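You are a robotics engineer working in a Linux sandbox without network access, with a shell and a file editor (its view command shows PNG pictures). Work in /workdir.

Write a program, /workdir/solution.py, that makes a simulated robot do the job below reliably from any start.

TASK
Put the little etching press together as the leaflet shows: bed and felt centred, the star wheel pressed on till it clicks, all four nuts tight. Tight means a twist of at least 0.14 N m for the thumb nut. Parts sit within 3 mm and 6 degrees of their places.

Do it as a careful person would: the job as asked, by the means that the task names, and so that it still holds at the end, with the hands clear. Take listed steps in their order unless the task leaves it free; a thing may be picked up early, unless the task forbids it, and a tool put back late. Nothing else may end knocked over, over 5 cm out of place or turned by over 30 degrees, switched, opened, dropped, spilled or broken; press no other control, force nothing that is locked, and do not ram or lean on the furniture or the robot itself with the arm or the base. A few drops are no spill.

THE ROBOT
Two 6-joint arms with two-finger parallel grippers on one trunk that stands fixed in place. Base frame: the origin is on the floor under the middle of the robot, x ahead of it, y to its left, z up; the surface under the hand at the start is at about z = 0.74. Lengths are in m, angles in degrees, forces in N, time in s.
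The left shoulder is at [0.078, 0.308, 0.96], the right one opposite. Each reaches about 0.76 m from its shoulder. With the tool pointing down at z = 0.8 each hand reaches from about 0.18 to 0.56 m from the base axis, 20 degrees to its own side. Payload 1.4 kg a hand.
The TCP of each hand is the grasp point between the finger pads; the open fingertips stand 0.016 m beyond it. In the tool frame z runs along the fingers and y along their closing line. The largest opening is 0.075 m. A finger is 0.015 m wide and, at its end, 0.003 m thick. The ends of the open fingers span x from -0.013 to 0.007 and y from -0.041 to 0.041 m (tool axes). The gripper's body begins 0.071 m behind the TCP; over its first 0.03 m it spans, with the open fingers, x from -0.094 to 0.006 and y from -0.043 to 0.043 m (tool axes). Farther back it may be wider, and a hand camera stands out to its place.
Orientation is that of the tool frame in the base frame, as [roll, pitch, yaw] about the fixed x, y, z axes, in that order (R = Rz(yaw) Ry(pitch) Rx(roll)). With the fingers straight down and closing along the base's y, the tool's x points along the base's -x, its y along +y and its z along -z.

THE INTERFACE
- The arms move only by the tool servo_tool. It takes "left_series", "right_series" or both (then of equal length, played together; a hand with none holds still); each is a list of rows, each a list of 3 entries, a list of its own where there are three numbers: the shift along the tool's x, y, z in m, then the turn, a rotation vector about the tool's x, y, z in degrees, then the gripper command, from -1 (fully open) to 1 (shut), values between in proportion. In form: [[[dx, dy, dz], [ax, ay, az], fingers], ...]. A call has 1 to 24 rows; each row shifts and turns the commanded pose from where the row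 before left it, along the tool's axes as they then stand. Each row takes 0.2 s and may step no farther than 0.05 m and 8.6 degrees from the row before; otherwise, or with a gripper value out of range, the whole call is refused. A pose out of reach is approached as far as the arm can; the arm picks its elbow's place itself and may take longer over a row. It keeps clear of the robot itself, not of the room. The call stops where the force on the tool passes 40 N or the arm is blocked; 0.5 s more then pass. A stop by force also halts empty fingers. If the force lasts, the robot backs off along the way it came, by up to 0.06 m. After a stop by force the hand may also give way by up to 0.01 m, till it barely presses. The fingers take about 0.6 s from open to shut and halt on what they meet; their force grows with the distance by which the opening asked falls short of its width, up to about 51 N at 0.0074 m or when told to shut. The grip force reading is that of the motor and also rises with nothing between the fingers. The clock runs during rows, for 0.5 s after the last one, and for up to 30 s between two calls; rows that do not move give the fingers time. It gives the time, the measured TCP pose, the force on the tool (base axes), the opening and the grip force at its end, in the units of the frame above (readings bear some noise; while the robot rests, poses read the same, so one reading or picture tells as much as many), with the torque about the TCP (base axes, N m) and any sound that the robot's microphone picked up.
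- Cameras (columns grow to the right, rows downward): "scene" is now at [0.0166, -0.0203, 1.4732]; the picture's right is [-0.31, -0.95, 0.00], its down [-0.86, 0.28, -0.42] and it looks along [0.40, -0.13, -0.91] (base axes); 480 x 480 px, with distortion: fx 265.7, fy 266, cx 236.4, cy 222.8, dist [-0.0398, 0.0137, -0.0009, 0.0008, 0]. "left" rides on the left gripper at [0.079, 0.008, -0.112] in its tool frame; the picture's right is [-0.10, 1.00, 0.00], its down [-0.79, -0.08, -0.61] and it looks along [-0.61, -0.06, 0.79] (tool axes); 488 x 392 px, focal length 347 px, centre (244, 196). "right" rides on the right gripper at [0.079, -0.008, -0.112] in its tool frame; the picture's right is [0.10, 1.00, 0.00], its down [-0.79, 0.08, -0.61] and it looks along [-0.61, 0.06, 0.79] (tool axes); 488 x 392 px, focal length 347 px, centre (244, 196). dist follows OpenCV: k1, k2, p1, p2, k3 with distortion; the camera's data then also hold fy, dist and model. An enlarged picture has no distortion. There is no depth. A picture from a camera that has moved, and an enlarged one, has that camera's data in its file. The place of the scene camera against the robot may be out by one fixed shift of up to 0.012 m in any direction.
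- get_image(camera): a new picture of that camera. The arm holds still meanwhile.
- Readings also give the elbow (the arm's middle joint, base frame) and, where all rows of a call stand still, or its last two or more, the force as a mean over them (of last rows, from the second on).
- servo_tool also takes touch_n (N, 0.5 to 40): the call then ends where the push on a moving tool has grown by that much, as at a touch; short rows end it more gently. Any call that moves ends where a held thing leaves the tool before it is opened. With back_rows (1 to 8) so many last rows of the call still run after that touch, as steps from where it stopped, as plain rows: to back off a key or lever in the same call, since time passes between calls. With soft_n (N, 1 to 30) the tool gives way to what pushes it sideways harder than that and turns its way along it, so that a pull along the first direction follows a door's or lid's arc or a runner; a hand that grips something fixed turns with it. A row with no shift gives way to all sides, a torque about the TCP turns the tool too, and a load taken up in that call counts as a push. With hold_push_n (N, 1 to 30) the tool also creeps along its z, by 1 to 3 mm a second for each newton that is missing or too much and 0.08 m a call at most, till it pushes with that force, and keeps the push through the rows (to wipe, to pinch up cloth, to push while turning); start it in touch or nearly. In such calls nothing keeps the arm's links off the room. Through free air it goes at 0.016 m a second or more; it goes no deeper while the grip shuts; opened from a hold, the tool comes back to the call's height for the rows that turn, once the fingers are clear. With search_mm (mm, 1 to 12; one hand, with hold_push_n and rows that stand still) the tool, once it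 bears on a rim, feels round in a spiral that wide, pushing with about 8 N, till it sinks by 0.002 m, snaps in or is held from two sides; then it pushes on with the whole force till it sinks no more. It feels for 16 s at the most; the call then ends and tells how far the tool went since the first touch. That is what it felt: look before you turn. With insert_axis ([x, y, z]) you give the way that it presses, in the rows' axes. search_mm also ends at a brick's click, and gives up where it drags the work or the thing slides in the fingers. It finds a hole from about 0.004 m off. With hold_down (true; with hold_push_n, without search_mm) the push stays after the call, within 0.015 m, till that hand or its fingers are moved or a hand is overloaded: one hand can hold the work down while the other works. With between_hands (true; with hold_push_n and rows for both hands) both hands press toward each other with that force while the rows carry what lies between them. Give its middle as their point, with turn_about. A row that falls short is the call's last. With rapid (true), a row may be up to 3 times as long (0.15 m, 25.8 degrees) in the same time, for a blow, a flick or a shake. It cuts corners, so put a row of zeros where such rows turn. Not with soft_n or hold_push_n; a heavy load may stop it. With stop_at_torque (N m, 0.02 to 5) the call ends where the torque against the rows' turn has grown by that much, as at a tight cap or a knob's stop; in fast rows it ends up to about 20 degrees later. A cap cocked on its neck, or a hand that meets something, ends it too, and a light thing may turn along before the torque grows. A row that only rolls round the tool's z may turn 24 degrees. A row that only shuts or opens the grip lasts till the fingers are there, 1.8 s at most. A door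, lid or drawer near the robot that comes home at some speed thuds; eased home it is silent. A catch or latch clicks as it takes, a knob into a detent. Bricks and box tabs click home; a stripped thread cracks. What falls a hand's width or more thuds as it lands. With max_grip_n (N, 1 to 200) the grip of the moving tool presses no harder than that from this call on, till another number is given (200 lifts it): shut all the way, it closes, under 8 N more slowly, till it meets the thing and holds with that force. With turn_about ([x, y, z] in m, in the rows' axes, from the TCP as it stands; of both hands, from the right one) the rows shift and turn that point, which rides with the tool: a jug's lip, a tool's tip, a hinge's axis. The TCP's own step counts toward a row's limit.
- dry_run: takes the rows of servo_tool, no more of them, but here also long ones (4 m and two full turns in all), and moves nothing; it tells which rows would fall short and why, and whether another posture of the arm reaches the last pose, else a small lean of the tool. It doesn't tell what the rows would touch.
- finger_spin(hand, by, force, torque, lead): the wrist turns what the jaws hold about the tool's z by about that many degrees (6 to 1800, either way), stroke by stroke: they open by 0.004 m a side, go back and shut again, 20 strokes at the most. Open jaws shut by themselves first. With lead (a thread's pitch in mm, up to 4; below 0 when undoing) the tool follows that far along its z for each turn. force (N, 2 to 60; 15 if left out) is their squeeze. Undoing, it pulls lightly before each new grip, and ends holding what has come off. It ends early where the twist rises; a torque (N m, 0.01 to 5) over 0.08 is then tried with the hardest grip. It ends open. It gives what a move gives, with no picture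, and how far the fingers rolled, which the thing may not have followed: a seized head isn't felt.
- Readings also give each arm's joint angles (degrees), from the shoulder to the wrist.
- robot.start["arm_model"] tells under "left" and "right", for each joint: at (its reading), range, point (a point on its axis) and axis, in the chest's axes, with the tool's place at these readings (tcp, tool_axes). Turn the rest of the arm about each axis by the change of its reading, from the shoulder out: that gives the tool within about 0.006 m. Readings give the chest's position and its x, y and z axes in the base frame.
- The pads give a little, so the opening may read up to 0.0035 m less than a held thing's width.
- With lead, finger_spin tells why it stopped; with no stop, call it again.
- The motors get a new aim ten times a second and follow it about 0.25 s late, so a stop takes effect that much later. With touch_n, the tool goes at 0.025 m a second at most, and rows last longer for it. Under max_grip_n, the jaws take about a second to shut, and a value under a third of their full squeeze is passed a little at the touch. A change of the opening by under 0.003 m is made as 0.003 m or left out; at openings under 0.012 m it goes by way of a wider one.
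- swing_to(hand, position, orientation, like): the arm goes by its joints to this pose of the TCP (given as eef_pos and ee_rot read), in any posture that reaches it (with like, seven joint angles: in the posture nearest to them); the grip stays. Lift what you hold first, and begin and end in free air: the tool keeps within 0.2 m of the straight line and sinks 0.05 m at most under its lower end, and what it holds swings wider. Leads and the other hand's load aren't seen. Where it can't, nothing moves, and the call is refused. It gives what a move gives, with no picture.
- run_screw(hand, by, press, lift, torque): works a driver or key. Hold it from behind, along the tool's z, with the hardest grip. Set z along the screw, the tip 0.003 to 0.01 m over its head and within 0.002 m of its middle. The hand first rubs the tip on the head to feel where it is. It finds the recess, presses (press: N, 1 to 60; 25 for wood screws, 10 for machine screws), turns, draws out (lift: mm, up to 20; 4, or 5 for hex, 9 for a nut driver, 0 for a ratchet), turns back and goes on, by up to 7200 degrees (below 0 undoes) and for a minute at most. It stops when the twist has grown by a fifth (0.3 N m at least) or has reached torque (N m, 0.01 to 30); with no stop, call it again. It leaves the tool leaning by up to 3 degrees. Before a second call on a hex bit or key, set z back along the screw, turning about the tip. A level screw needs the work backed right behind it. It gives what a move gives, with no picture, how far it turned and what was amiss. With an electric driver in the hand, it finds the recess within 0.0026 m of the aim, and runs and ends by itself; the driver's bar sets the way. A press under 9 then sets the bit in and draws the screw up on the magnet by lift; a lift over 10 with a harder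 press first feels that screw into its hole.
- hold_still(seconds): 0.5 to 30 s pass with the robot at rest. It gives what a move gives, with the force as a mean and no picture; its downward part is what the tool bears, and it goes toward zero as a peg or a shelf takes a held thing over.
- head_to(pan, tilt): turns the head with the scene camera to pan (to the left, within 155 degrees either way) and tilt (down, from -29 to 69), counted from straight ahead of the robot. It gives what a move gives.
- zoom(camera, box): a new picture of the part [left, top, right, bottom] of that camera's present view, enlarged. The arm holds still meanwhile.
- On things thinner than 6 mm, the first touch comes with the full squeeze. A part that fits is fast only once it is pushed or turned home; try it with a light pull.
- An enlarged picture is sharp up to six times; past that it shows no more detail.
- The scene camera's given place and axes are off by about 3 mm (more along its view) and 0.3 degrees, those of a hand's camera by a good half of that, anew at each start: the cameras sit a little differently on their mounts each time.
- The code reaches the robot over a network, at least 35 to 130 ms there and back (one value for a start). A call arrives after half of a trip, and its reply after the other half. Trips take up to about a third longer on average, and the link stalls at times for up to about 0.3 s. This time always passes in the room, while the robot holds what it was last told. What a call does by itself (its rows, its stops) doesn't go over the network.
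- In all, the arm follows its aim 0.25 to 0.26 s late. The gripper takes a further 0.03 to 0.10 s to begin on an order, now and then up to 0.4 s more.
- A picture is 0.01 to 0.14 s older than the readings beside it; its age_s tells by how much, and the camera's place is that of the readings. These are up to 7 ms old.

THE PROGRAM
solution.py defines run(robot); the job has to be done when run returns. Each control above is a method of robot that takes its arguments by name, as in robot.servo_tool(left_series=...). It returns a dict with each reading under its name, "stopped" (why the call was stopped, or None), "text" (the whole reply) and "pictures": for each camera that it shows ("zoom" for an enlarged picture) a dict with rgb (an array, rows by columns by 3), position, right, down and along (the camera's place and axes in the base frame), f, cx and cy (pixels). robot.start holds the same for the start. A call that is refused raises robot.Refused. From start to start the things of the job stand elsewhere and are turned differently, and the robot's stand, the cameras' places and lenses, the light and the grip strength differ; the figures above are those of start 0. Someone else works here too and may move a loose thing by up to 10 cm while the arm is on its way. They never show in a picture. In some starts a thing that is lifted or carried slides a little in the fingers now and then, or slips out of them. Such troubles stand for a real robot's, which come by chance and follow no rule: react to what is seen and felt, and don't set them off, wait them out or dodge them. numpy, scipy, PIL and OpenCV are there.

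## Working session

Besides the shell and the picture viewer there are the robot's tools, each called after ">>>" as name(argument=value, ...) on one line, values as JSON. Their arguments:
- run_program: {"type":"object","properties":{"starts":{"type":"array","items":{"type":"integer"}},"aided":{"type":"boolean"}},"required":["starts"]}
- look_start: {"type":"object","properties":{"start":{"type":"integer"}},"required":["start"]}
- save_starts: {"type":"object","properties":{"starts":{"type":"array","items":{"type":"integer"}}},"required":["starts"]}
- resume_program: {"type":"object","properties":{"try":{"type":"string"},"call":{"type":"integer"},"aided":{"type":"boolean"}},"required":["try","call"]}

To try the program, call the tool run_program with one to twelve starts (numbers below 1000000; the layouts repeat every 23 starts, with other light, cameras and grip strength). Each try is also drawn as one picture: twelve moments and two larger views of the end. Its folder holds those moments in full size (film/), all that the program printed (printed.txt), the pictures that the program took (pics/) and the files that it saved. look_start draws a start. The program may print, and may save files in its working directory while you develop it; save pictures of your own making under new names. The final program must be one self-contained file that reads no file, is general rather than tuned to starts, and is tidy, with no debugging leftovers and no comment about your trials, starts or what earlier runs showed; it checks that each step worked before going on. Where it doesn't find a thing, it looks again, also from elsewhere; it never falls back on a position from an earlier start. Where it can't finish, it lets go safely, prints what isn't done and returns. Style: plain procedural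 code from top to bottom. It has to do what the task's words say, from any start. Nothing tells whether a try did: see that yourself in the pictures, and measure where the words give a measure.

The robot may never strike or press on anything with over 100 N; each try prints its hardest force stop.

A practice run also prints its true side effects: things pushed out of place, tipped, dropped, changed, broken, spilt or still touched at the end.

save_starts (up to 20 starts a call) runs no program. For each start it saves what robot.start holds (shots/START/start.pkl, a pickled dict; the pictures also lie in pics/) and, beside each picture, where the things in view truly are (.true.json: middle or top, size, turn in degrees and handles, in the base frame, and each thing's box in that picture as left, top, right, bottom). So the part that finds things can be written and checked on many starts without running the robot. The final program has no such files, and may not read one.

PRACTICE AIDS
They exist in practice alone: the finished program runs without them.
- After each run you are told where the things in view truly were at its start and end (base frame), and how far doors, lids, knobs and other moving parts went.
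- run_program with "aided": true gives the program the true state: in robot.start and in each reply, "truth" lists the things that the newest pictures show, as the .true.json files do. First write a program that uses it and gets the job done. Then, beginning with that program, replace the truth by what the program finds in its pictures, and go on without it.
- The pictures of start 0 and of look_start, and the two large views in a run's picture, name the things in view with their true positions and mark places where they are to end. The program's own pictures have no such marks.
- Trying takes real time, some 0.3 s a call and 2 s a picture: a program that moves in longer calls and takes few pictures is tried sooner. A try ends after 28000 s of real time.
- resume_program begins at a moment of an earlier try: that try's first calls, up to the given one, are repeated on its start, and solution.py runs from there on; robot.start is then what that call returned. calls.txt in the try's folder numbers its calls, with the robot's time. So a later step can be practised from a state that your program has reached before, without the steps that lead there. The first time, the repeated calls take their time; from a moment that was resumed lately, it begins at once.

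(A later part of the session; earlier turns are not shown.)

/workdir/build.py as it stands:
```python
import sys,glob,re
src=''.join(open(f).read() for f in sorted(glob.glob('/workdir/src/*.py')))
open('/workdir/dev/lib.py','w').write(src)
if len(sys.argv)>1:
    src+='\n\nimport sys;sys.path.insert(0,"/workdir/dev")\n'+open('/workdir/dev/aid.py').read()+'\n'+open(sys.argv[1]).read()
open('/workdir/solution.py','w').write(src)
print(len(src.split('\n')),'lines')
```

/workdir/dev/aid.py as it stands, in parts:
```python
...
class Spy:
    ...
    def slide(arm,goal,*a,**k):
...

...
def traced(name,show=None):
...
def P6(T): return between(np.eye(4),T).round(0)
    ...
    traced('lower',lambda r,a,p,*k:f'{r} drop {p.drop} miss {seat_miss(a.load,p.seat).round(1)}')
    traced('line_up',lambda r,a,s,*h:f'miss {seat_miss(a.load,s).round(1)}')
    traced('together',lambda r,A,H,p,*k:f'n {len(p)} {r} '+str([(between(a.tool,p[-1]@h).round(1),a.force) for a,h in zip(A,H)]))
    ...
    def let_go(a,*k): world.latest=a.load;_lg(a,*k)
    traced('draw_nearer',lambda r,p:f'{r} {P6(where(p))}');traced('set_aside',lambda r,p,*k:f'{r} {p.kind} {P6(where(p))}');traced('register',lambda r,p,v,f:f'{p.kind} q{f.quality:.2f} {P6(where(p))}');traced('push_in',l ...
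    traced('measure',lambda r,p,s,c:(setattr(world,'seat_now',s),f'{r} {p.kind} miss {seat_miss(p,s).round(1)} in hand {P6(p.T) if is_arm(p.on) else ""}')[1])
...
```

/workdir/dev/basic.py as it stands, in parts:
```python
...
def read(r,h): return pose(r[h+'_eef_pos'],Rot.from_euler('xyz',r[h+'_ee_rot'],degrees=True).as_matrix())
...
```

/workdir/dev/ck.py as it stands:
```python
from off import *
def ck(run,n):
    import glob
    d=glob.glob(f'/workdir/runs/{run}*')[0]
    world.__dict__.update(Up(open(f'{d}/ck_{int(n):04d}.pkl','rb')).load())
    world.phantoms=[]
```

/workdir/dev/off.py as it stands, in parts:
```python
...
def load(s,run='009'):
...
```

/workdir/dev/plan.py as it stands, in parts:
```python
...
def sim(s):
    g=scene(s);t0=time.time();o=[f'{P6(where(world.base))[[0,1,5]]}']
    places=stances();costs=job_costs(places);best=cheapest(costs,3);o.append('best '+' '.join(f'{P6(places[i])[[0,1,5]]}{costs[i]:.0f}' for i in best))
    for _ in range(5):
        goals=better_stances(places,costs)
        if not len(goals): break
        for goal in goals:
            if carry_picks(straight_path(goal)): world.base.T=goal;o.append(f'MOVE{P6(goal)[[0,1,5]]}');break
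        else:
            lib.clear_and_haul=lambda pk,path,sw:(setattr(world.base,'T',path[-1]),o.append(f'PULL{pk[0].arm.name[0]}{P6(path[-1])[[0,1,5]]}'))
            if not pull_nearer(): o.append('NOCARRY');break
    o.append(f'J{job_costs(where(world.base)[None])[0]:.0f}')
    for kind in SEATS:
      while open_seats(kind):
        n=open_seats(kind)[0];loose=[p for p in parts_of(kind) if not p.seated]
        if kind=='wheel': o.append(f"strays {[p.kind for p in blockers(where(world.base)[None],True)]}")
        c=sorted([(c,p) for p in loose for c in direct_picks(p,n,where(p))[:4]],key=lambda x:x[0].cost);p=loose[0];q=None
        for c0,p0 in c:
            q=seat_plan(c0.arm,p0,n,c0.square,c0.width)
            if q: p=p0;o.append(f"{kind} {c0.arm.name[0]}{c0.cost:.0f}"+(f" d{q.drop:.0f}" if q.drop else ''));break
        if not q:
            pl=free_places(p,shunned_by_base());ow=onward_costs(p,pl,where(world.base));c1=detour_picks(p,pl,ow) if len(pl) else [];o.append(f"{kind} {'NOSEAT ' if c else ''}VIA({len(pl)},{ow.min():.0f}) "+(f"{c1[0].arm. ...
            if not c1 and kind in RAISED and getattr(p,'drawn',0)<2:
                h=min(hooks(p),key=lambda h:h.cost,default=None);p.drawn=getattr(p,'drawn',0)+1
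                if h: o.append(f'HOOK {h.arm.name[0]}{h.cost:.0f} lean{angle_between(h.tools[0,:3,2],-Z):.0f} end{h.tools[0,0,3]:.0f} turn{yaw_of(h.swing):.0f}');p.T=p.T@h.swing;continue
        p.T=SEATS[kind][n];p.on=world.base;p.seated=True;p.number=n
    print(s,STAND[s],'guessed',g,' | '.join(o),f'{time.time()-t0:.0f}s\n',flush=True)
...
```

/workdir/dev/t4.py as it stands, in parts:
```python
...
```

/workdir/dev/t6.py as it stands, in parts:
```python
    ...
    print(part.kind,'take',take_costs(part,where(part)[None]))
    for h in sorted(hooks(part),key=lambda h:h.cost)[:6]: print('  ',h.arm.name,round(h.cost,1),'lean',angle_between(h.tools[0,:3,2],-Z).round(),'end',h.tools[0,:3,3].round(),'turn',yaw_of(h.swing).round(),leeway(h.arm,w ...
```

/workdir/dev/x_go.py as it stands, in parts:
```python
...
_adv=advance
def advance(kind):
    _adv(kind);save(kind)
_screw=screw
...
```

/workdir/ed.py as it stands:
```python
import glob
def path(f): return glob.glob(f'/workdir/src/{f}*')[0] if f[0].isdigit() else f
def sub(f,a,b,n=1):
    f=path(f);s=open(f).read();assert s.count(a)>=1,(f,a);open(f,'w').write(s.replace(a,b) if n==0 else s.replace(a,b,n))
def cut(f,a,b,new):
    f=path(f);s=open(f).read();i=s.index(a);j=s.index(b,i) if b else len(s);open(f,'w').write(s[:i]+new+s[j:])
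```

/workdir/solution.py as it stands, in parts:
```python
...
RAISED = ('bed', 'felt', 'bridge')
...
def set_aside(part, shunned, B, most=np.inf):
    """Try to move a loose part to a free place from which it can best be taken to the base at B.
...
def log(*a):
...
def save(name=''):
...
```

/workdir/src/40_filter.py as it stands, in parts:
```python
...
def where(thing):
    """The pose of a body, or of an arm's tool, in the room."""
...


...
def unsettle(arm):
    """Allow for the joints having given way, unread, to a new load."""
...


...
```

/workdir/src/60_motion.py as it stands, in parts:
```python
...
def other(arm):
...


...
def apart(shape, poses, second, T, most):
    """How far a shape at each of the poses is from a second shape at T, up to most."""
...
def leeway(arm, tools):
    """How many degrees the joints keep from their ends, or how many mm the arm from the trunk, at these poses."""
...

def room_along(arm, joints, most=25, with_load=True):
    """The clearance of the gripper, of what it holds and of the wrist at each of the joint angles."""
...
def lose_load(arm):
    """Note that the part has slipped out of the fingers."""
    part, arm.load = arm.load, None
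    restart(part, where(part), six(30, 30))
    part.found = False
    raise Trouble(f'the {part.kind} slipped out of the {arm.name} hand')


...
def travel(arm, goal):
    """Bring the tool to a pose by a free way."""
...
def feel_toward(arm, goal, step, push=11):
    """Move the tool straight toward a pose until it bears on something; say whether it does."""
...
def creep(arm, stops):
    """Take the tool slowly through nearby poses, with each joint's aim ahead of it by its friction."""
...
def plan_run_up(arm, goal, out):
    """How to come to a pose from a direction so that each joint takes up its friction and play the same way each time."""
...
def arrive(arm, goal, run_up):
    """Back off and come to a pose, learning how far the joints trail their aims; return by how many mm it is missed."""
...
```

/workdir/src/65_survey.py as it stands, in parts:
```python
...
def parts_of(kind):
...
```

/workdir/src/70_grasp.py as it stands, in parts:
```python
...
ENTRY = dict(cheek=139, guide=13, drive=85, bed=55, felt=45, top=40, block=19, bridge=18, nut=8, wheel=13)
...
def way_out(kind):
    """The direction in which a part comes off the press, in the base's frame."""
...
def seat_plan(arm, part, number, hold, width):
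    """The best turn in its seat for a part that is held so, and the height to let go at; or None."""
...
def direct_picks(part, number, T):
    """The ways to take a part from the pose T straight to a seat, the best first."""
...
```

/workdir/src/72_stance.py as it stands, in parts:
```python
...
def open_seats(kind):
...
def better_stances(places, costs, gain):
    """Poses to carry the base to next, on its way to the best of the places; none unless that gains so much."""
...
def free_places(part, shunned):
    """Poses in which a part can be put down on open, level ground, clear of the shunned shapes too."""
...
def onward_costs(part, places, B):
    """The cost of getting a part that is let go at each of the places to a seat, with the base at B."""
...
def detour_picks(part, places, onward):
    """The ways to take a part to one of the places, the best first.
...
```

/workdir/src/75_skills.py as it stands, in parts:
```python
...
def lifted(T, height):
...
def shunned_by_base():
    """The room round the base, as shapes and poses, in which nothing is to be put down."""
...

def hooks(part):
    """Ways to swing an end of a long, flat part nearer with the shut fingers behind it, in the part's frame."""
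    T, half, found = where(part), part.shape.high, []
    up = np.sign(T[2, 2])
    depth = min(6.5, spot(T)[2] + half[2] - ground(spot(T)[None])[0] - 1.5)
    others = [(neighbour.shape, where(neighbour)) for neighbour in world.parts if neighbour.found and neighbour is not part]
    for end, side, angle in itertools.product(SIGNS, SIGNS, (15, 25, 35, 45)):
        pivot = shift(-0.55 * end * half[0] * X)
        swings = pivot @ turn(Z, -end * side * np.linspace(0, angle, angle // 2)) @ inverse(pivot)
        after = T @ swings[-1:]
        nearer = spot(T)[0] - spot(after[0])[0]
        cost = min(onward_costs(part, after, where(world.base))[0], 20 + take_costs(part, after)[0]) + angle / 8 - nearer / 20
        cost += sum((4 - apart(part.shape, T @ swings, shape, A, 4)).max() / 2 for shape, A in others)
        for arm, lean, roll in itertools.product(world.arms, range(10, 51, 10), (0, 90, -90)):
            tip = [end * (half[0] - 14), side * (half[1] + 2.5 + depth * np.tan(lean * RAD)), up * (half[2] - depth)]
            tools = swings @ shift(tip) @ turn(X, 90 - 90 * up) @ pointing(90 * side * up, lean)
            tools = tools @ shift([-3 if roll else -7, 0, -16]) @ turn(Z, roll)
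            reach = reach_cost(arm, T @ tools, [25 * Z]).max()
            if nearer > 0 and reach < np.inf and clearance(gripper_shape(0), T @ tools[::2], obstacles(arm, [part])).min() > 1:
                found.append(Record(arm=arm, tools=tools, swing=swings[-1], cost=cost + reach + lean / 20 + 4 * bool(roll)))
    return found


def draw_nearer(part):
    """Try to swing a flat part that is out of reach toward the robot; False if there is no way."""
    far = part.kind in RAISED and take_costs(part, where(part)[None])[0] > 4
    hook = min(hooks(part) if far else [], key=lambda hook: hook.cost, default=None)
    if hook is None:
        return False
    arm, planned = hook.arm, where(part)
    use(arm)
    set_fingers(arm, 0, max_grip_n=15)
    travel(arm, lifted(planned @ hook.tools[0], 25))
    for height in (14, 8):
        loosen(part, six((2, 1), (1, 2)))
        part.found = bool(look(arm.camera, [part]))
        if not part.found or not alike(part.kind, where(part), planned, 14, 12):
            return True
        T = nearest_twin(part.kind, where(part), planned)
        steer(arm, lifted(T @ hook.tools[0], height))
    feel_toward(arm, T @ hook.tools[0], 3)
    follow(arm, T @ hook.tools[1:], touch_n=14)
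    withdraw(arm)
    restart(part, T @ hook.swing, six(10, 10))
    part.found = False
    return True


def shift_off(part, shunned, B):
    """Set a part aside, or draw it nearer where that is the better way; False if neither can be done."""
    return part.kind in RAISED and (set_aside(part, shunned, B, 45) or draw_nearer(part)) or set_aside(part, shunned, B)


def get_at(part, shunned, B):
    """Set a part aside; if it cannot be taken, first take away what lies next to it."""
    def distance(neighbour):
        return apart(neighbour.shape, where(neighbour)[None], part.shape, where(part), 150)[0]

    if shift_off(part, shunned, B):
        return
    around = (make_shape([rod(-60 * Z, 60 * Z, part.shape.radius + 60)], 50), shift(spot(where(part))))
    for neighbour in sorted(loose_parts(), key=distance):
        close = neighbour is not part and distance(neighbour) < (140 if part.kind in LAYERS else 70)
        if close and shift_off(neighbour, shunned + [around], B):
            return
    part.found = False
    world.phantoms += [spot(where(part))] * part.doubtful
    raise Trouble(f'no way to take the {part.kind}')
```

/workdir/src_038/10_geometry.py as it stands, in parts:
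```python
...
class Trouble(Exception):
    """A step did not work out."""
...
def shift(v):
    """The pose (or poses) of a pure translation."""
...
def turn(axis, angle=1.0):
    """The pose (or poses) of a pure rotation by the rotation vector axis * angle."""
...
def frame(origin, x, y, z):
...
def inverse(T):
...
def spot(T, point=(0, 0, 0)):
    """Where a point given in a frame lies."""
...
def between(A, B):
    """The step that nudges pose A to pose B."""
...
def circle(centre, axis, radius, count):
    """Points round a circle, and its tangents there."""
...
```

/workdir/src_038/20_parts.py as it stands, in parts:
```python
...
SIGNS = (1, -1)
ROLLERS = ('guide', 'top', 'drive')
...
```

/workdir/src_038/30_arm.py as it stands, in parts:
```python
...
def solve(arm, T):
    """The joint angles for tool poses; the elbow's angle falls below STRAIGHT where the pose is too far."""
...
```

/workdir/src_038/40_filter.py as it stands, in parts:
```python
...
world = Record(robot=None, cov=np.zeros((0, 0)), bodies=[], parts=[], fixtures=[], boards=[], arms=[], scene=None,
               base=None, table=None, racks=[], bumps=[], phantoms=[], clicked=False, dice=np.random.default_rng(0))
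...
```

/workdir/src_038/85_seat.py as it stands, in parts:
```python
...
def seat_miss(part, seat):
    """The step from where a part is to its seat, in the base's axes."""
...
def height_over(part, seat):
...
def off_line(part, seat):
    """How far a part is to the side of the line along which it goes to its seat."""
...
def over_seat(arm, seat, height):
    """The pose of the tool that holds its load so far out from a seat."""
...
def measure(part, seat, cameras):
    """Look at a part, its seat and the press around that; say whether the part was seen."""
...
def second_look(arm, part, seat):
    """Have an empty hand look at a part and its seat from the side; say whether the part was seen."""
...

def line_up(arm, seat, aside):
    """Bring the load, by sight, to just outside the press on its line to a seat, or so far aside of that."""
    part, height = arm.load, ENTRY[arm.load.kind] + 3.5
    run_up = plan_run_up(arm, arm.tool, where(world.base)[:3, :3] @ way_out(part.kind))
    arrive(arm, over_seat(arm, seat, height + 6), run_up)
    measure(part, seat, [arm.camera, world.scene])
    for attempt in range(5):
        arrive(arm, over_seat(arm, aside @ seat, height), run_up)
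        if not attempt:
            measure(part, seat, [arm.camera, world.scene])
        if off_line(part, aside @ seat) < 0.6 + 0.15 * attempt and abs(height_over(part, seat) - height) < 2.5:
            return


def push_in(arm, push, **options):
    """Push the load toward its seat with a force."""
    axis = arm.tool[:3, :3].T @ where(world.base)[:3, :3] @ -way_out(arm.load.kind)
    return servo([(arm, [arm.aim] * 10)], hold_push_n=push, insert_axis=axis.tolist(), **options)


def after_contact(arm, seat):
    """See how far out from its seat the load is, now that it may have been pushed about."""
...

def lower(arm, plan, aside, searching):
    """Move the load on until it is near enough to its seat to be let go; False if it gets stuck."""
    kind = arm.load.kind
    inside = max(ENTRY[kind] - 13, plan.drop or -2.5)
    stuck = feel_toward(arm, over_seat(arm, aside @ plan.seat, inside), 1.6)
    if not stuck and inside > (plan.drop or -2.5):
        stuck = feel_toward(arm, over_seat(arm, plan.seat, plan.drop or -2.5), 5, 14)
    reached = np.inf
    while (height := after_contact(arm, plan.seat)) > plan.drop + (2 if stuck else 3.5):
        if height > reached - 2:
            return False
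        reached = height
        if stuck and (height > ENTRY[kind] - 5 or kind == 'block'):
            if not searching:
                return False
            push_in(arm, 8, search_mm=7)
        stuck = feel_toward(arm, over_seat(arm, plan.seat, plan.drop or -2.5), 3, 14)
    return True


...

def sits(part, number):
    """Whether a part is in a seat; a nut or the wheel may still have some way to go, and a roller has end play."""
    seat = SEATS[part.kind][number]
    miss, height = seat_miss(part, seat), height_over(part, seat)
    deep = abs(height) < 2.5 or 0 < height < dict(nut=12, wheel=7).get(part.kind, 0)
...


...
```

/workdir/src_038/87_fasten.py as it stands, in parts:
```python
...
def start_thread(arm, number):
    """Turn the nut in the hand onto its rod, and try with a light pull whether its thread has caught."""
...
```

```bash
cd /workdir; python3 - <<'E'
from ed import *
cut('85',"def line_up(arm, seat, aside):","def push_in(",'''def line_up(arm, seat, aside, height):
    """Bring the load, by sight, to so far out from a seat that is moved by aside."""
    part = arm.load
    run_up = plan_run_up(arm, arm.tool, where(world.base)[:3, :3] @ way_out(part.kind))
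    arrive(arm, over_seat(arm, aside @ seat, height + 6), run_up)
    measure(part, seat, [arm.camera, world.scene])
    for attempt in range(5):
        arrive(arm, over_seat(arm, aside @ seat, height), run_up)
        if not attempt:
            measure(part, seat, [arm.camera, world.scene])
        if off_line(part, aside @ seat) < 0.6 + 0.15 * attempt and abs(height_over(part, seat) - height) < 2.5:
            return


''')
cut('85',"def lower(arm, plan, aside, searching):","def sits(",'''def slanted(seat, side, over, share=1.0):
    """The move that lowers the end of a roller on one side (1, -1 or 0 for neither) and shifts it so far to that side."""
    return shift(spot(seat) + over * side * Y) @ turn(X, -6 * share * side) @ shift(-spot(seat))


def tuck_poses(arm, plan, aside, side):
    """The way of a roller into its narrow gap: low end first, then against that side so that the high end clears."""
    stages = [(-1.3, -4.5, 1), (4, -4.5, 1), (3.5, -8, 0.85), (1.5, -12, 0.3), (0, -15, 0)]
    return [over_seat(arm, aside @ slanted(plan.seat, side, over, share) @ plan.seat, max(ENTRY[arm.load.kind] + height, plan.drop))
            for over, height, share in stages]


def low_sides(arm, plan):
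    """The sides on which the end of a roller can go in first, the better one first."""
    def room(side):
        tools = np.array(tuck_poses(arm, plan, np.eye(4), side))
        return min(leeway(arm, tools).min(), leeway(arm, lifted(tools[0], 18)), room_along(arm, solve(arm, tools), 9, False).min())

    return sorted((side for side in SIGNS if room(side) > 1.5), key=room, reverse=True) or [0]


def enter(arm, plan, aside, side):
    """Line the load up and bring it a short way into the press; False if it is caught there."""
    part, entry = arm.load, ENTRY[arm.load.kind]
    if part.kind not in ROLLERS:
        line_up(arm, plan.seat, aside, entry + 3.5)
        return not feel_toward(arm, over_seat(arm, aside @ plan.seat, max(entry - 13, plan.drop or -2.5)), 1.6)
    line_up(arm, plan.seat, aside @ slanted(plan.seat, side, -1.3), entry + 6)
    creep(arm, tuck_poses(arm, plan, aside, side))
    return after_contact(arm, plan.seat) < max(entry - 9, plan.drop + 1.5) and abs(seat_miss(part, plan.seat)[3]) < 4.5


def lower(arm, plan, aside, side, searching):
    """Move the load on until it is near enough to its seat to be let go; False if it gets stuck."""
    kind, end = arm.load.kind, plan.drop or -2.5
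    stuck = not enter(arm, plan, aside, side)
    if stuck and kind in ROLLERS:
        return False
    if not stuck and ENTRY[kind] - 13 > end:
        stuck = feel_toward(arm, over_seat(arm, plan.seat, end), 5, 14)
    reached = np.inf
    while (height := after_contact(arm, plan.seat)) > plan.drop + (2 if stuck else 3.5):
        if height > reached - 2:
            return False
        reached = height
        if stuck and (height > ENTRY[kind] - 5 or kind == 'block'):
            if not searching:
                return False
            push_in(arm, 8, search_mm=7)
        stuck = feel_toward(arm, over_seat(arm, plan.seat, end), 3, 14)
    return True


def lay_true(arm, plan):
    """Lift the bed or the felt a little and lay it down anew, until it is in the middle."""
    aside = np.zeros(3)
    for count in range(5):
        if off_line(arm.load, plan.seat) < 0.8 + 0.1 * count:
            return
        seat = shift(aside) @ plan.seat
        creep(arm, [lifted(arm.tool, 7), over_seat(arm, seat, plan.drop + 9), over_seat(arm, seat, plan.drop or -0.5)])
        after_contact(arm, plan.seat)
        aside += seat_miss(arm.load, plan.seat)[:3] * [0.7, 0.5, 0]


def insert(arm, plan):
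    """Bring the load into its seat, after each failure a little to another side; return the plan that worked."""
    part, entry, out = arm.load, ENTRY[arm.load.kind], way_out(arm.load.kind)
    near, far = circle(0 * Z, out, 1.3, 5)[0][[0, 2, 4, 1, 3]], circle(0 * Z, out, 2.2, 6)[0][[0, 3, 1, 4, 2, 5]]
    unseen = 0
    for attempt, aside in enumerate([0 * Z] * (1 + (part.kind in ROLLERS)) + [*near, 0 * Z, *far]):
        travel(arm, over_seat(arm, plan.seat, entry + 18))
        seen = measure(part, plan.seat, [arm.camera])
        if attempt in (1, 7) or not seen:
            seen |= second_look(other(arm), part, plan.seat)
        unseen = 0 if seen else unseen + 1
        if unseen > 1:
            raise Trouble(f'the {part.kind} is not seen in the fingers')
        sides = low_sides(arm, plan) if part.kind in ROLLERS else [0]
        searching = attempt >= dict(wheel=1, block=2).get(part.kind, 7)
        if lower(arm, plan, shift(aside), sides[attempt % len(sides)], searching):
            if part.kind != 'nut' or start_thread(arm, plan.number):
                return plan
        slide(arm, over_seat(arm, plan.seat, entry + 10), 5)
        unsettle(arm)
        plan = seat_plan(arm, part, plan.number, inverse(part.T), arm.width)
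        if not plan:
            raise Trouble(f'the {part.kind} has turned too far in the fingers')
    raise Trouble(f'the {part.kind} does not go in')


''')
sub('dev/aid.py',"traced('line_up',","traced('enter',lambda r,a,p,s,side:f'{r} side {side} miss {seat_miss(a.load,p.seat).round(1)}');traced('creep',lambda r,a,s:f'{r} {between(a.tool,s[-1]).round(1)} F {a.force}');traced('follow_load',lambda r,p,v,l:f'{p.kind} {P6(p.T)}')\n    traced('line_up',")
sub('dev/plan.py',"better_stances(places,costs)","better_stances(places,costs,0)")
sub('dev/ck.py',"    world.phantoms=[]","    world.phantoms=[];world.hauls=0\n    for a in world.arms: a.barred=getattr(a,'barred',[])\n    for p in world.parts: p.doubtful=False")
E
grep -n "hauls\|barred\|doubtful" dev/aid.py | head -2; python3 build.py dev/x_go.py; cd dev; python3 t4.py 038_start42 669 | tail -12; python3 t6.py | tail -16
```

```text
3373 lines
(np.float64(552.0), np.float64(-344.0), np.float64(742.0)) onward 20.5 L inf R 7.6
(np.float64(468.0), np.float64(-512.0), np.float64(742.0)) onward 20.5 L inf R 7.6
(np.float64(468.0), np.float64(-464.0), np.float64(742.0)) onward 20.5 L inf R 7.6
(np.float64(468.0), np.float64(-404.0), np.float64(742.0)) onward 20.5 L inf R 7.6
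(np.float64(468.0), np.float64(-344.0), np.float64(742.0)) onward 20.5 L inf R 7.6
(np.float64(540.0), np.float64(-428.0), np.float64(742.0)) onward 20.5 L inf R 7.6
(np.float64(528.0), np.float64(-380.0), np.float64(742.0)) onward 20.5 L inf R 7.6
(np.float64(432.0), np.float64(-368.0), np.float64(742.0)) onward 21.1 L inf R 7.6
(np.float64(432.0), np.float64(-428.0), np.float64(742.0)) onward 20.5 L inf R 7.6
(np.float64(432.0), np.float64(-488.0), np.float64(742.0)) onward 20.5 L inf R 7.6
(np.float64(516.0), np.float64(-500.0), np.float64(742.0)) onward 20.5 L inf R 7.6
(np.float64(504.0), np.float64(-320.0), np.float64(742.0)) onward 20.5 L inf R 7.6
nut True [433. 338. 752.  61. -72. -54.]
[-1.07 -0.19  0.44 -0.48 -0.84  2.46] [(array([ 783.89, -346.74,  740.  ]), array([ 996.38,  142.55, 1020.  ])), (array([ 703.31, -688.45,  740.  ]), array([ 937.36, -469.42,  880.1 ])), (array([678.44, 486.  , 740.  ]), array([912.71, 673.35, 868.51]))]
bed take [inf]
   right 38.3 lean 50.0 end [ 86. -28.  11.] turn 45.0 12.1
   right 42.1 lean 40.0 end [-86. -28.  13.] turn -15.0 14.1
   right 43.3 lean 50.0 end [-86. -28.  11.] turn -15.0 20.0
   right 43.6 lean 40.0 end [-86. -28.  13.] turn -15.0 8.7
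   right 44.0 lean 50.0 end [-86. -28.  11.] turn -15.0 10.9
   right 45.1 lean 30.0 end [-86. -29.  14.] turn -15.0 6.5
felt take [inf]
   right 36.3 lean 40.0 end [ 56. -30.  13.] turn 25.0 20.0
   right 37.3 lean 30.0 end [ 56. -31.  13.] turn 25.0 9.0
   right 38.4 lean 40.0 end [ 56. -30.  13.] turn 35.0 20.0
   right 38.8 lean 20.0 end [ 56. -29.  12.] turn 25.0 12.6
   right 39.2 lean 30.0 end [ 56. -28.  11.] turn 25.0 20.0
   right 39.2 lean 30.0 end [ 56. -28.  11.] turn 25.0 15.0
```

```bash
cd /workdir; python3 - <<'E'
from ed import *
sub('75','''def hooks(part):
    """Ways to swing an end of a long, flat part nearer with the shut fingers behind it, in the part's frame."""''','''def hooks(part, shoving):
    """Ways to swing an end of a long, flat part nearer with the shut fingers behind it, in the part's frame.

    Unless shoving is allowed, it may only just brush other parts.
    """''')
sub('75',"""        cost += sum((4 - apart(part.shape, T @ swings, shape, A, 4)).max() / 2 for shape, A in others)
""","""        brushes = sum((apart(part.shape, T @ swings, shape, A, 4) < 1).sum() for shape, A in others)
        if brushes > 2 and not shoving:
            continue
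""")
sub('75',"cost=cost + reach + lean / 20","cost=cost + brushes + reach + lean / 20")
sub('75',"def draw_nearer(part):","def draw_nearer(part, shoving=False):")
sub('75',"hooks(part) if far","hooks(part, shoving) if far")
sub('75',"""    part.found = False
    world.phantoms += [spot(where(part))] * part.doubtful
    raise Trouble(f'no way to take the {part.kind}')""","""    if not draw_nearer(part, True):
        part.found = False
        world.phantoms += [spot(where(part))] * part.doubtful
        raise Trouble(f'no way to take the {part.kind}')""")
sub('dev/aid.py',"traced('draw_nearer',lambda r,p:f'{r} {P6(where(p))}')","traced('draw_nearer',lambda r,p,*k:f'{r} {p.kind} {P6(where(p))}')")
sub('dev/t6.py',"hooks(part)","hooks(part,False)")
sub('dev/plan.py',"hooks(p)","hooks(p,True)")
E
python3 build.py dev/x_go.py; cd dev; python3 t6.py | tail -14
cat > t7.py <<'E'
from ck import *
import time
# dry test of the tuck-in and of the tip grasp
ck('038_start42',669)
felt=parts_of('felt')[0];felt.found=True
t=time.time();c=direct_picks(felt,0,where(felt));print(time.time()-t,[(p.arm.name,round(p.cost,1),P6(p.hold).tolist()) for p in c[:3]])
places=free_places(felt,shunned_by_base());on=onward_costs(felt,places,where(world.base));d=detour_picks(felt,places,on);print([(p.arm.name,round(p.cost,1),P6(p.hold).tolist()) for p in d[:3]])
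for kind,run,n in (('top','038_start24',476),('drive','038_start42',216),('guide','038_start42',155)):
    ck(run,n)
    part=[p for p in parts_of(kind) if not p.seated][0];num=open_seats(kind)[0]
    pk=direct_picks(part,num,where(part))[0];plan=seat_plan(pk.arm,part,num,pk.square,pk.width);a=pk.arm
    a.load=part;part.on=a;part.T=inverse(pk.hold);a.opening=pk.width;a.fingers=1.0
    for side in (1,-1):
        T=np.array(tuck_poses(a,plan,np.eye(4),side))
        print(kind,side,plan.drop,leeway(a,T).round(1),room_along(a,solve(a,T),9,False).round(1),[P6(inverse(where(world.base))@t@part.T)[:3].tolist() for t in T][:2])
    print(low_sides(a,plan))
E
python3 t7.py
```

```text
3379 lines
bridge True [638. 204. 759.  -0.  -1.  90.]
bridge True [615. 328. 757. -29. -33.  91.]
felt True [ 622. -297.  759.   -1.    1.   86.]
top True [ 534. -247.  764.   -1.    0.   88.]
block True [520. 278. 763.  -0.  -0. 100.]
block True [572. 338. 763.  -0.  -0.  80.]
nut True [475. 292. 756.   0.   0.  23.]
nut True [530. 447. 748.   0.   0.  -0.]
nut True [ 499.  533.  748.    0.    1. -120.]
nut True [433. 338. 752.  61. -72. -54.]
[-1.07 -0.19  0.44 -0.48 -0.84  2.46] [(array([ 783.89, -346.74,  740.  ]), array([ 996.38,  142.55, 1020.  ])), (array([ 703.31, -688.45,  740.  ]), array([ 937.36, -469.42,  880.1 ])), (array([678.44, 486.  , 740.  ]), array([912.71, 673.35, 868.51]))]
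bed take [inf]
   right 50.1 lean 50.0 end [ 86. -28.  11.] turn 15.0 12.1
felt take [inf]
1.085552453994751 [('right', np.float64(17.8), [-59.0, 0.0, 16.0, 0.0, 140.0, -0.0]), ('right', np.float64(17.8), [-59.0, 0.0, 16.0, 0.0, 140.0, 0.0]), ('right', np.float64(17.8), [-65.0, 0.0, 16.0, 0.0, 140.0, -0.0])]
[('right', np.float64(40.2), [1.0, 0.0, 15.0, 0.0, 180.0, 0.0]), ('right', np.float64(40.2), [1.0, -0.0, 15.0, -0.0, -180.0, -0.0]), ('right', np.float64(40.2), [1.0, 0.0, 15.0, 0.0, -180.0, 0.0])]
top 1 5.0 [20. 20. 20. 20. 20.] [9. 9. 9. 9. 9.] [[-0.0, -1.0, 135.0], [-0.0, 5.0, 135.0]]
top -1 5.0 [20. 20. 20. 20. 20.] [9. 9. 9. 9. 9.] [[-0.0, 2.0, 135.0], [-0.0, -3.0, 135.0]]
[1, -1]
drive 1 34.0 [20. 20. 20. 20. 20.] [9. 9. 9. 9. 9.] [[0.0, -1.0, 135.0], [0.0, 4.0, 135.0]]
drive -1 34.0 [20. 20. 20. 20. 20.] [9. 7. 6. 7. 9.] [[0.0, 1.0, 135.0], [0.0, -4.0, 135.0]]
[1, -1]
guide 1 0.0 [18.  16.7 18.  20.  20. ] [9. 9. 9. 9. 9.] [[78.0, -1.0, 71.0], [78.0, 4.0, 71.0]]
guide -1 0.0 [20. 20. 20. 20. 20.] [9. 9. 9. 9. 9.] [[78.0, 1.0, 71.0], [78.0, -4.0, 71.0]]
[1, -1]
```

```bash
cd /workdir; python3 - <<'E'
from ed import *
sub('75','''def shift_off(part, shunned, B):
    """Set a part aside, or draw it nearer where that is the better way; False if neither can be done."""
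    return part.kind in RAISED and (set_aside(part, shunned, B, 45) or draw_nearer(part)) or set_aside(part, shunned, B)''','''def shift_off(part, shunned, B, shoving=False):
    """Set a part aside, or draw it nearer where that is the better way; False if neither can be done."""
    handy = part.kind in RAISED and (set_aside(part, shunned, B, 45) or draw_nearer(part, shoving))
    return handy or set_aside(part, shunned, B)''')
sub('75',"shift_off(neighbour, shunned + [around], B)","shift_off(neighbour, shunned + [around], B, True)")
sub('75',"def draw_nearer(part, shoving=False):","def draw_nearer(part, shoving):")
sub('dev/x_go.py',"    _adv(kind);save(kind)","    if os.path.exists('/workdir/dev/until.txt') and kind in open('/workdir/dev/until.txt').read().split():\n        log('UNTIL');sys.stdout.flush();raise SystemExit\n    _adv(kind);save(kind)")
E
echo wheel > dev/until.txt; python3 build.py dev/x_go.py; cp solution.py dev/solution_039.py
```

```text
3382 lines
```

>>> run_program(starts=[23,34])

```text
start 23: the program ran to its end; ended at 671 s after 365 calls; force stops 0; side effects: none; picture: runs/039_start23/film.png
truly, at the start (base frame, m): press base middle [0.382, -0.159, 0.817], turned -4.0 degrees; side cheek middle [0.555, 0.17, 0.805], turned -90.0 degrees; pressure block middle [0.381, 0.218, 0.763], turned 144.0 degrees; bridge bar middle [0.475, 0.17, 0.762], turned -90.0 degrees; guide roller middle [0.4, 0.08, 0.756], turned -90.0 degrees; side cheek middle [0.555, 0.06, 0.805], turned -90.0 degrees; pressure block middle [0.295, 0.095, 0.763], turned -94.0 degrees; bridge bar middle [0.475, 0.06, 0.762], turned -90.0 degrees; guide roller middle [0.4, 0.028, 0.756], turned -90.0 degrees; long drive roller middle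 [0.38, -0.327, 0.764], turned -93.0 degrees; black top roller middle [0.389, -0.389, 0.764], turned -93.0 degrees; press bed middle [0.56, -0.415, 0.762], turned -93.0 degrees; press felt middle [0.476, -0.441, 0.759], turned -93.0 degrees; star wheel middle [0.321, -0.507, 0.765], turned 99.0 degrees; thumb nut middle [0.297, 0.223, 0.756], turned 25.0 degrees; thumb nut middle [0.295, 0.171, 0.756], turned -135.0 degrees
truly, at the end (base frame, m): press base middle [0.358, -0.067, 0.817], turned -1.0 degrees; side cheek middle [0.358, -0.028, 0.812], turned 179.0 degrees; pressure block middle [0.381, 0.217, 0.763], turned 144.0 degrees; bridge bar middle [0.475, 0.169, 0.762], turned -90.0 degrees; guide roller middle [0.436, -0.068, 0.806], turned -1.0 degrees; side cheek middle [0.358, -0.105, 0.812], turned 179.0 degrees; pressure block middle [0.295, 0.094, 0.763], turned -94.0 degrees; bridge bar middle [0.475, 0.059, 0.762], turned -90.0 degrees; guide roller middle [0.281, -0.067, 0.806], turned 179.0 degrees; long drive roller middle [0.359, -0.078, 0.798], turned 0.0 degrees; black top roller middle [0.389, -0.389, 0.764], turned -93.0 degrees; thumb nut middle [0.297, 0.222, 0.756], turned 25.0 degrees; thumb nut middle [0.295, 0.17, 0.756], turned -135.0 degrees; thumb nut middle [0.477, 0.243, 0.749], turned -14.0 degrees; press frame board middle [0.44, 0.114, 0.75], turned -90.0 degrees; press roller board middle [0.448, -0.41, 0.748], turned -93.0 degrees
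 0. ] 
[357 t663]    see right cheek True 0.78 n346 s0.7 [-0.2 -0.7  0.4 -0.1 -0.  -1. ] 
[357 t663]    see right drive True 0.71 n262 s2.8 [-0.4 -1.6  1.2 -0.9 -0.  -0.3] 
[358 t663]    see scene base True 0.75 n480 s1.0 [-3.2  1.   6.4  0.1 -0.1  1.2] 
[358 t663]    see scene cheek True 0.82 n61 s0.4 [ 2.3 -0.  -4.5 -0.  -0.  -0. ] 
[358 t663]    see scene cheek True 0.77 n52 s1.0 [ 4.2 -1.  -8.2  0.  -0.  -0.2] 
[358 t663]    see scene drive False 0.00 n0  
[358 t663] measure True drive miss [  0.5   0.8 -69.    0.7   0.    0.1] in hand [ -10.    0.   16.  123. -123.   -9.] 
[358 t663] enter True side 1 miss [  0.5   0.8 -69.    0.7   0.    0.1] 
[359 t666]    slide right miss [ 0.1 -0.3 -3.5  0.1  0.  -0.1] F [-0.7  0.6 -1.9]
[360 t666]    see right base True 0.67 n547 s1.8 [-1.  -0.7  0.4 -0.1 -0.  -0.2] 
[360 t666]    see right cheek True 0.79 n73 s1.1 [-0.1  0.  -0.1 -0.  -0.1 -0.1] 
[360 t666]    see right cheek True 0.78 n449 s1.1 [-0.2 -0.5 -0.2 -0.1 -0.1 -1. ] 
[360 t666]    see right drive True 0.66 n183 s1.3 [-0.4 -0.9  1.1 -0.   0.   0.1] 
[361 t666]    see scene base True 0.74 n464 s1.5 [-3.1  0.9  6.2  0.1 -0.1  1.1] 
[361 t666]    see scene cheek True 0.78 n27 s0.4 [ 2.6  0.  -5.1  0.   0.  -0. ] 
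[361 t666]    see scene cheek True 0.76 n27 s0.3 [ 1.9 -0.  -2.5 -0.   0.   0.5] 
[361 t666]    see scene drive False 0.00 n0  
[361 t666] measure True drive miss [  1.    0.9 -40.3   0.2   0.    0.2] in hand [  -9.    0.   15.  123. -123.   -9.] 
[361 t666] lower True drop 38.0 miss [  1.    0.9 -40.3   0.2   0.    0.2] 
[363 t670]    slide right miss [-1.4 -1.2  1.  -0.2  0.3  0. ] F [ 0.2  0.  -1.3]
[364 t670]    see right base True 0.72 n368 s1.6 [-1.3  0.1  1.   0.2 -0.1 -0.6] 
[364 t670]    see right cheek True 0.82 n250 s1.8 [ 0.1  0.9 -0.8 -0.1  0.   0.1] 
[364 t670]    see right cheek True 0.77 n394 s2.3 [ 0.  -0.3 -1.2 -0.2 -0.  -1.3] 
[364 t670]    see right drive True 0.80 n133 s1.4 [-0.7 -1.   1.6 -0.7  0.   1.9] 
[365 t670]    see scene base True 0.76 n428 s5.5 [-3.5  0.4  6.9  0.1  0.1  1.2] 
[365 t670]    see scene cheek True 0.81 n64 s0.8 [ 0.1  0.2 -0.9  0.  -0.  -0. ] 
[365 t670]    see scene cheek True 0.80 n53 s0.6 [ 1.6 -0.6 -3.4 -0.  -0.   0.1] 
[365 t670]    see scene drive True 0.83 n51 s2.0 [ 3.9  0.4 -7.3  0.3  0.  -0.2] 
[365 t670] measure True drive miss [ 0.3 -0.6  0.2  0.6  0.  -1.3] in hand  
[365 t670] release 0 [('drive', array([ 0.3, -0.6,  0.2,  0.6,  0. , -1.3]))] 
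[365 t670] checkpoint drive
[365 t670] UNTIL

start 34: the program ran to its end; ended at 563 s after 326 calls; force stops 0; side effects: none; picture: runs/039_start34/film.png
truly, at the start (base frame, m): press base middle [0.552, 0.045, 0.817], turned 74.0 degrees; side cheek middle [0.655, 0.37, 0.805], turned -90.0 degrees; pressure block middle [0.495, 0.4, 0.763], turned -90.0 degrees; bridge bar middle [0.568, 0.359, 0.757], turned -150.0 degrees; guide roller middle [0.5, 0.28, 0.756], turned -90.0 degrees; side cheek middle [0.655, 0.26, 0.805], turned -90.0 degrees; pressure block middle [0.51, 0.318, 0.763], turned 17.0 degrees; bridge bar middle [0.575, 0.26, 0.762], turned -90.0 degrees; guide roller middle [0.5, 0.228, 0.756], turned -90.0 degrees; long drive roller middle [0.468, -0.134, 0.764], turned -90.0 degrees; black top roller middle [0.48, -0.196, 0.764], turned -90.0 degrees; press bed middle [0.652, -0.215, 0.762], turned -90.0 degrees; press felt middle [0.57, -0.245, 0.759], turned -90.0 degrees; star wheel middle [0.473, -0.292, 0.765], turned -5.0 degrees; thumb nut middle [0.381, 0.41, 0.749], turned 162.0 degrees; thumb nut middle [0.397, 0.344, 0.756], turned 154.0 degrees
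truly, at the end (base frame, m): press base middle [0.456, 0.108, 0.817], turned 17.0 degrees; side cheek middle [0.468, 0.071, 0.812], turned -163.0 degrees; pressure block middle [0.494, 0.4, 0.763], turned -90.0 degrees; bridge bar middle [0.567, 0.359, 0.757], turned -150.0 degrees; guide roller middle [0.531, 0.131, 0.806], turned -163.0 degrees; side cheek middle [0.445, 0.145, 0.812], turned -163.0 degrees; pressure block middle [0.509, 0.318, 0.763], turned 17.0 degrees; bridge bar middle [0.574, 0.26, 0.762], turned -90.0 degrees; guide roller middle [0.382, 0.087, 0.806], turned -164.0 degrees; long drive roller middle [0.461, 0.097, 0.798], turned 17.0 degrees; black top roller middle [0.48, -0.196, 0.764], turned -90.0 degrees; press bed middle [0.652, -0.215, 0.762], turned -90.0 degrees; press felt middle [0.57, -0.245, 0.759], turned -90.0 degrees; star wheel middle [0.473, -0.292, 0.765], turned -5.0 degrees; thumb nut middle [0.38, 0.409, 0.749], turned 159.0 degrees; thumb nut middle [0.396, 0.343, 0.756], turned 155.0 degrees
[313 t536]    see scene drive False 0.00 n0  
[313 t536] measure True drive miss [ -0.2  -0.8 -71.8  -0.4   0.    0.1] in hand [  -7.    0.   16.  123. -123.   -9.] 
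[313 t536] enter True side -1 miss [ -0.2  -0.8 -71.8  -0.4   0.    0.1] 
[314 t538]    slide right miss [ 0.3 -0.1 -1.8  0.4 -0.1  0.1] F [ 0.1 -0.5 -1.7]
[315 t538]    see right base True 0.69 n588 s1.2 [-0.4 -1.5  1.  -0.1 -0.1 -1.2] 
[315 t538]    see right cheek True 0.82 n410 s2.7 [-0.5  0.2 -0.4  0.1  0.1 -0.2] 
[315 t538]    see right cheek True 0.81 n68 s1.8 [-0.  -0.9  1.1 -0.  -0.1 -0.1] 
[315 t538]    see right drive True 0.72 n172 s0.6 [-0.   0.1  0.1 -0.2 -0.1 -0.1] 
[316 t538]    see scene base True 0.75 n405 s2.6 [-1.3 -0.1  3.  -0.1  0.2  0.3] 
[316 t538]    see scene cheek True 0.70 n101 s1.9 [-1.3 -0.4  0.7 -0.1 -0.  -0.2] 
[316 t538]    see scene cheek True 0.78 n107 s2.7 [-0.2  0.4 -0.4 -0.1 -0.   0.5] 
[316 t538]    see scene drive False 0.00 n0  
[316 t538] measure True drive miss [  0.1   0.2 -37.6   0.6   0.   -1. ] in hand [  -8.    0.   16.  123. -123.   -9.] 
[316 t538] lower True drop 38.0 miss [  0.1   0.2 -37.6   0.6   0.   -1. ] 
[319 t543]    slide right miss [-1.5 -2.2 -2.3 -1.   0.9  0. ] F [-1.7 -0.7 -2. ]
[320 t543]    see right base True 0.70 n310 s1.3 [ 0.  -0.1  1.  -0.  -0.  -0. ] 
[320 t543]    see right cheek True 0.76 n383 s2.6 [-0.2 -0.3 -0.3 -0.2  0.1 -0.1] 
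[320 t543]    see right cheek True 0.85 n229 s3.0 [-0.2 -0.2  0.6 -0.1  0.1 -0.3] 
[320 t543]    see right drive True 0.81 n141 s2.2 [ 1.1 -2.8  2.4 -1.1 -0.3  0.7] 
[321 t543]    see scene base True 0.74 n473 s2.6 [-0.7 -0.3  3.  -0.1  0.2  0. ] 
[321 t543]    see scene cheek True 0.75 n154 s1.7 [-1.1 -0.3  0.7 -0.   0.  -0.2] 
[321 t543]    see scene cheek True 0.77 n190 s1.5 [-3.5 -0.5  6.8 -0.2  0.1  1.1] 
[321 t543]    see scene drive True 0.84 n70 s2.8 [ 14.8   3.5 -11.3  -0.3  -0.1  -1.9] 
[321 t543] measure True drive miss [-5.9  2.2 -3.8  1.5  0.   1.3] in hand  
[324 t552]    see right base True 0.75 n328 s1.5 [-0.5  0.2  1.9  0.2 -0.1 -1.1] 
[324 t552]    see right cheek True 0.77 n471 s3.5 [-0.4  0.1  0.   0.5  0.  -0.1] 
[324 t552]    see right cheek True 0.78 n284 s1.6 [ 2.3  1.4 -1.6  0.1 -0.  -1.1] 
[324 t552]    see right drive True 0.77 n206 s2.3 [-0.  -1.9  1.   1.7  0.4  3.5] 
[324 t552] measure True drive miss [ 0.6  1.9 -0.8 -1.8  0.  -3.5] in hand  
[326 t563] release 0 [('drive', array([ 0.6,  1.9, -0.8, -1.8,  0. , -3.5]))] 
[326 t563] checkpoint drive
[326 t563] UNTIL
```

```bash
cd /workdir && ls && cat dev/until.txt; ls dev; ls runs | tail -20; wc -l src/*.py
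```

```text
L.sh
S.sh
build.py
dev
ed.py
lint.py
mon.sh
mont.py
pics
runs
shots
solution.py
src
src_033
src_037
src_038
start0
wheel
__pycache__
aid.py
basic.py
br.py
cal1.py
cal2.py
cal3.py
cal4.py
cal5.py
ck.py
col.py
col2.py
det.py
det2.py
geo1.py
geo2.py
ins.py
insp.py
jt.py
kin0.py
lib.py
off.py
pfit.py
plan.py
plan2.py
rv.py
seeat.py
solution_034.py
solution_035.py
solution_038.py
solution_039.py
st.py
stop.txt
t.py
t1.py
t2.py
t3.py
t4.py
t5.py
t6.py
t7.py
trunk2.py
trunk3.py
trunk4.py
trunk5.py
trunk6.py
until.txt
vis0.py
x_base.py
x_cal.py
x_capture.py
x_dry.py
x_fine.py
x_go.py
x_inspect.py
x_nut.py
x_s1.py
x_s2.py
x_stiff.py
x_trunk.py
034_start5
034_start6
034_start8
034_start9
035_start6
036_start0
037_start18
037_start20
037_start21
037_start22
037_start23
037_start30
038_start24
038_start26
038_start33
038_start34
038_start39
038_start42
039_start23
039_start34
   214 src/10_geometry.py
   116 src/20_parts.py
    66 src/30_arm.py
   185 src/40_filter.py
   258 src/50_vision.py
   379 src/55_find.py
   330 src/60_motion.py
   203 src/65_survey.py
   257 src/70_grasp.py
   190 src/72_stance.py
   273 src/75_skills.py
   155 src/80_base.py
   281 src/85_seat.py
   265 src/87_fasten.py
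    64 src/90_job.py
  3236 total
```

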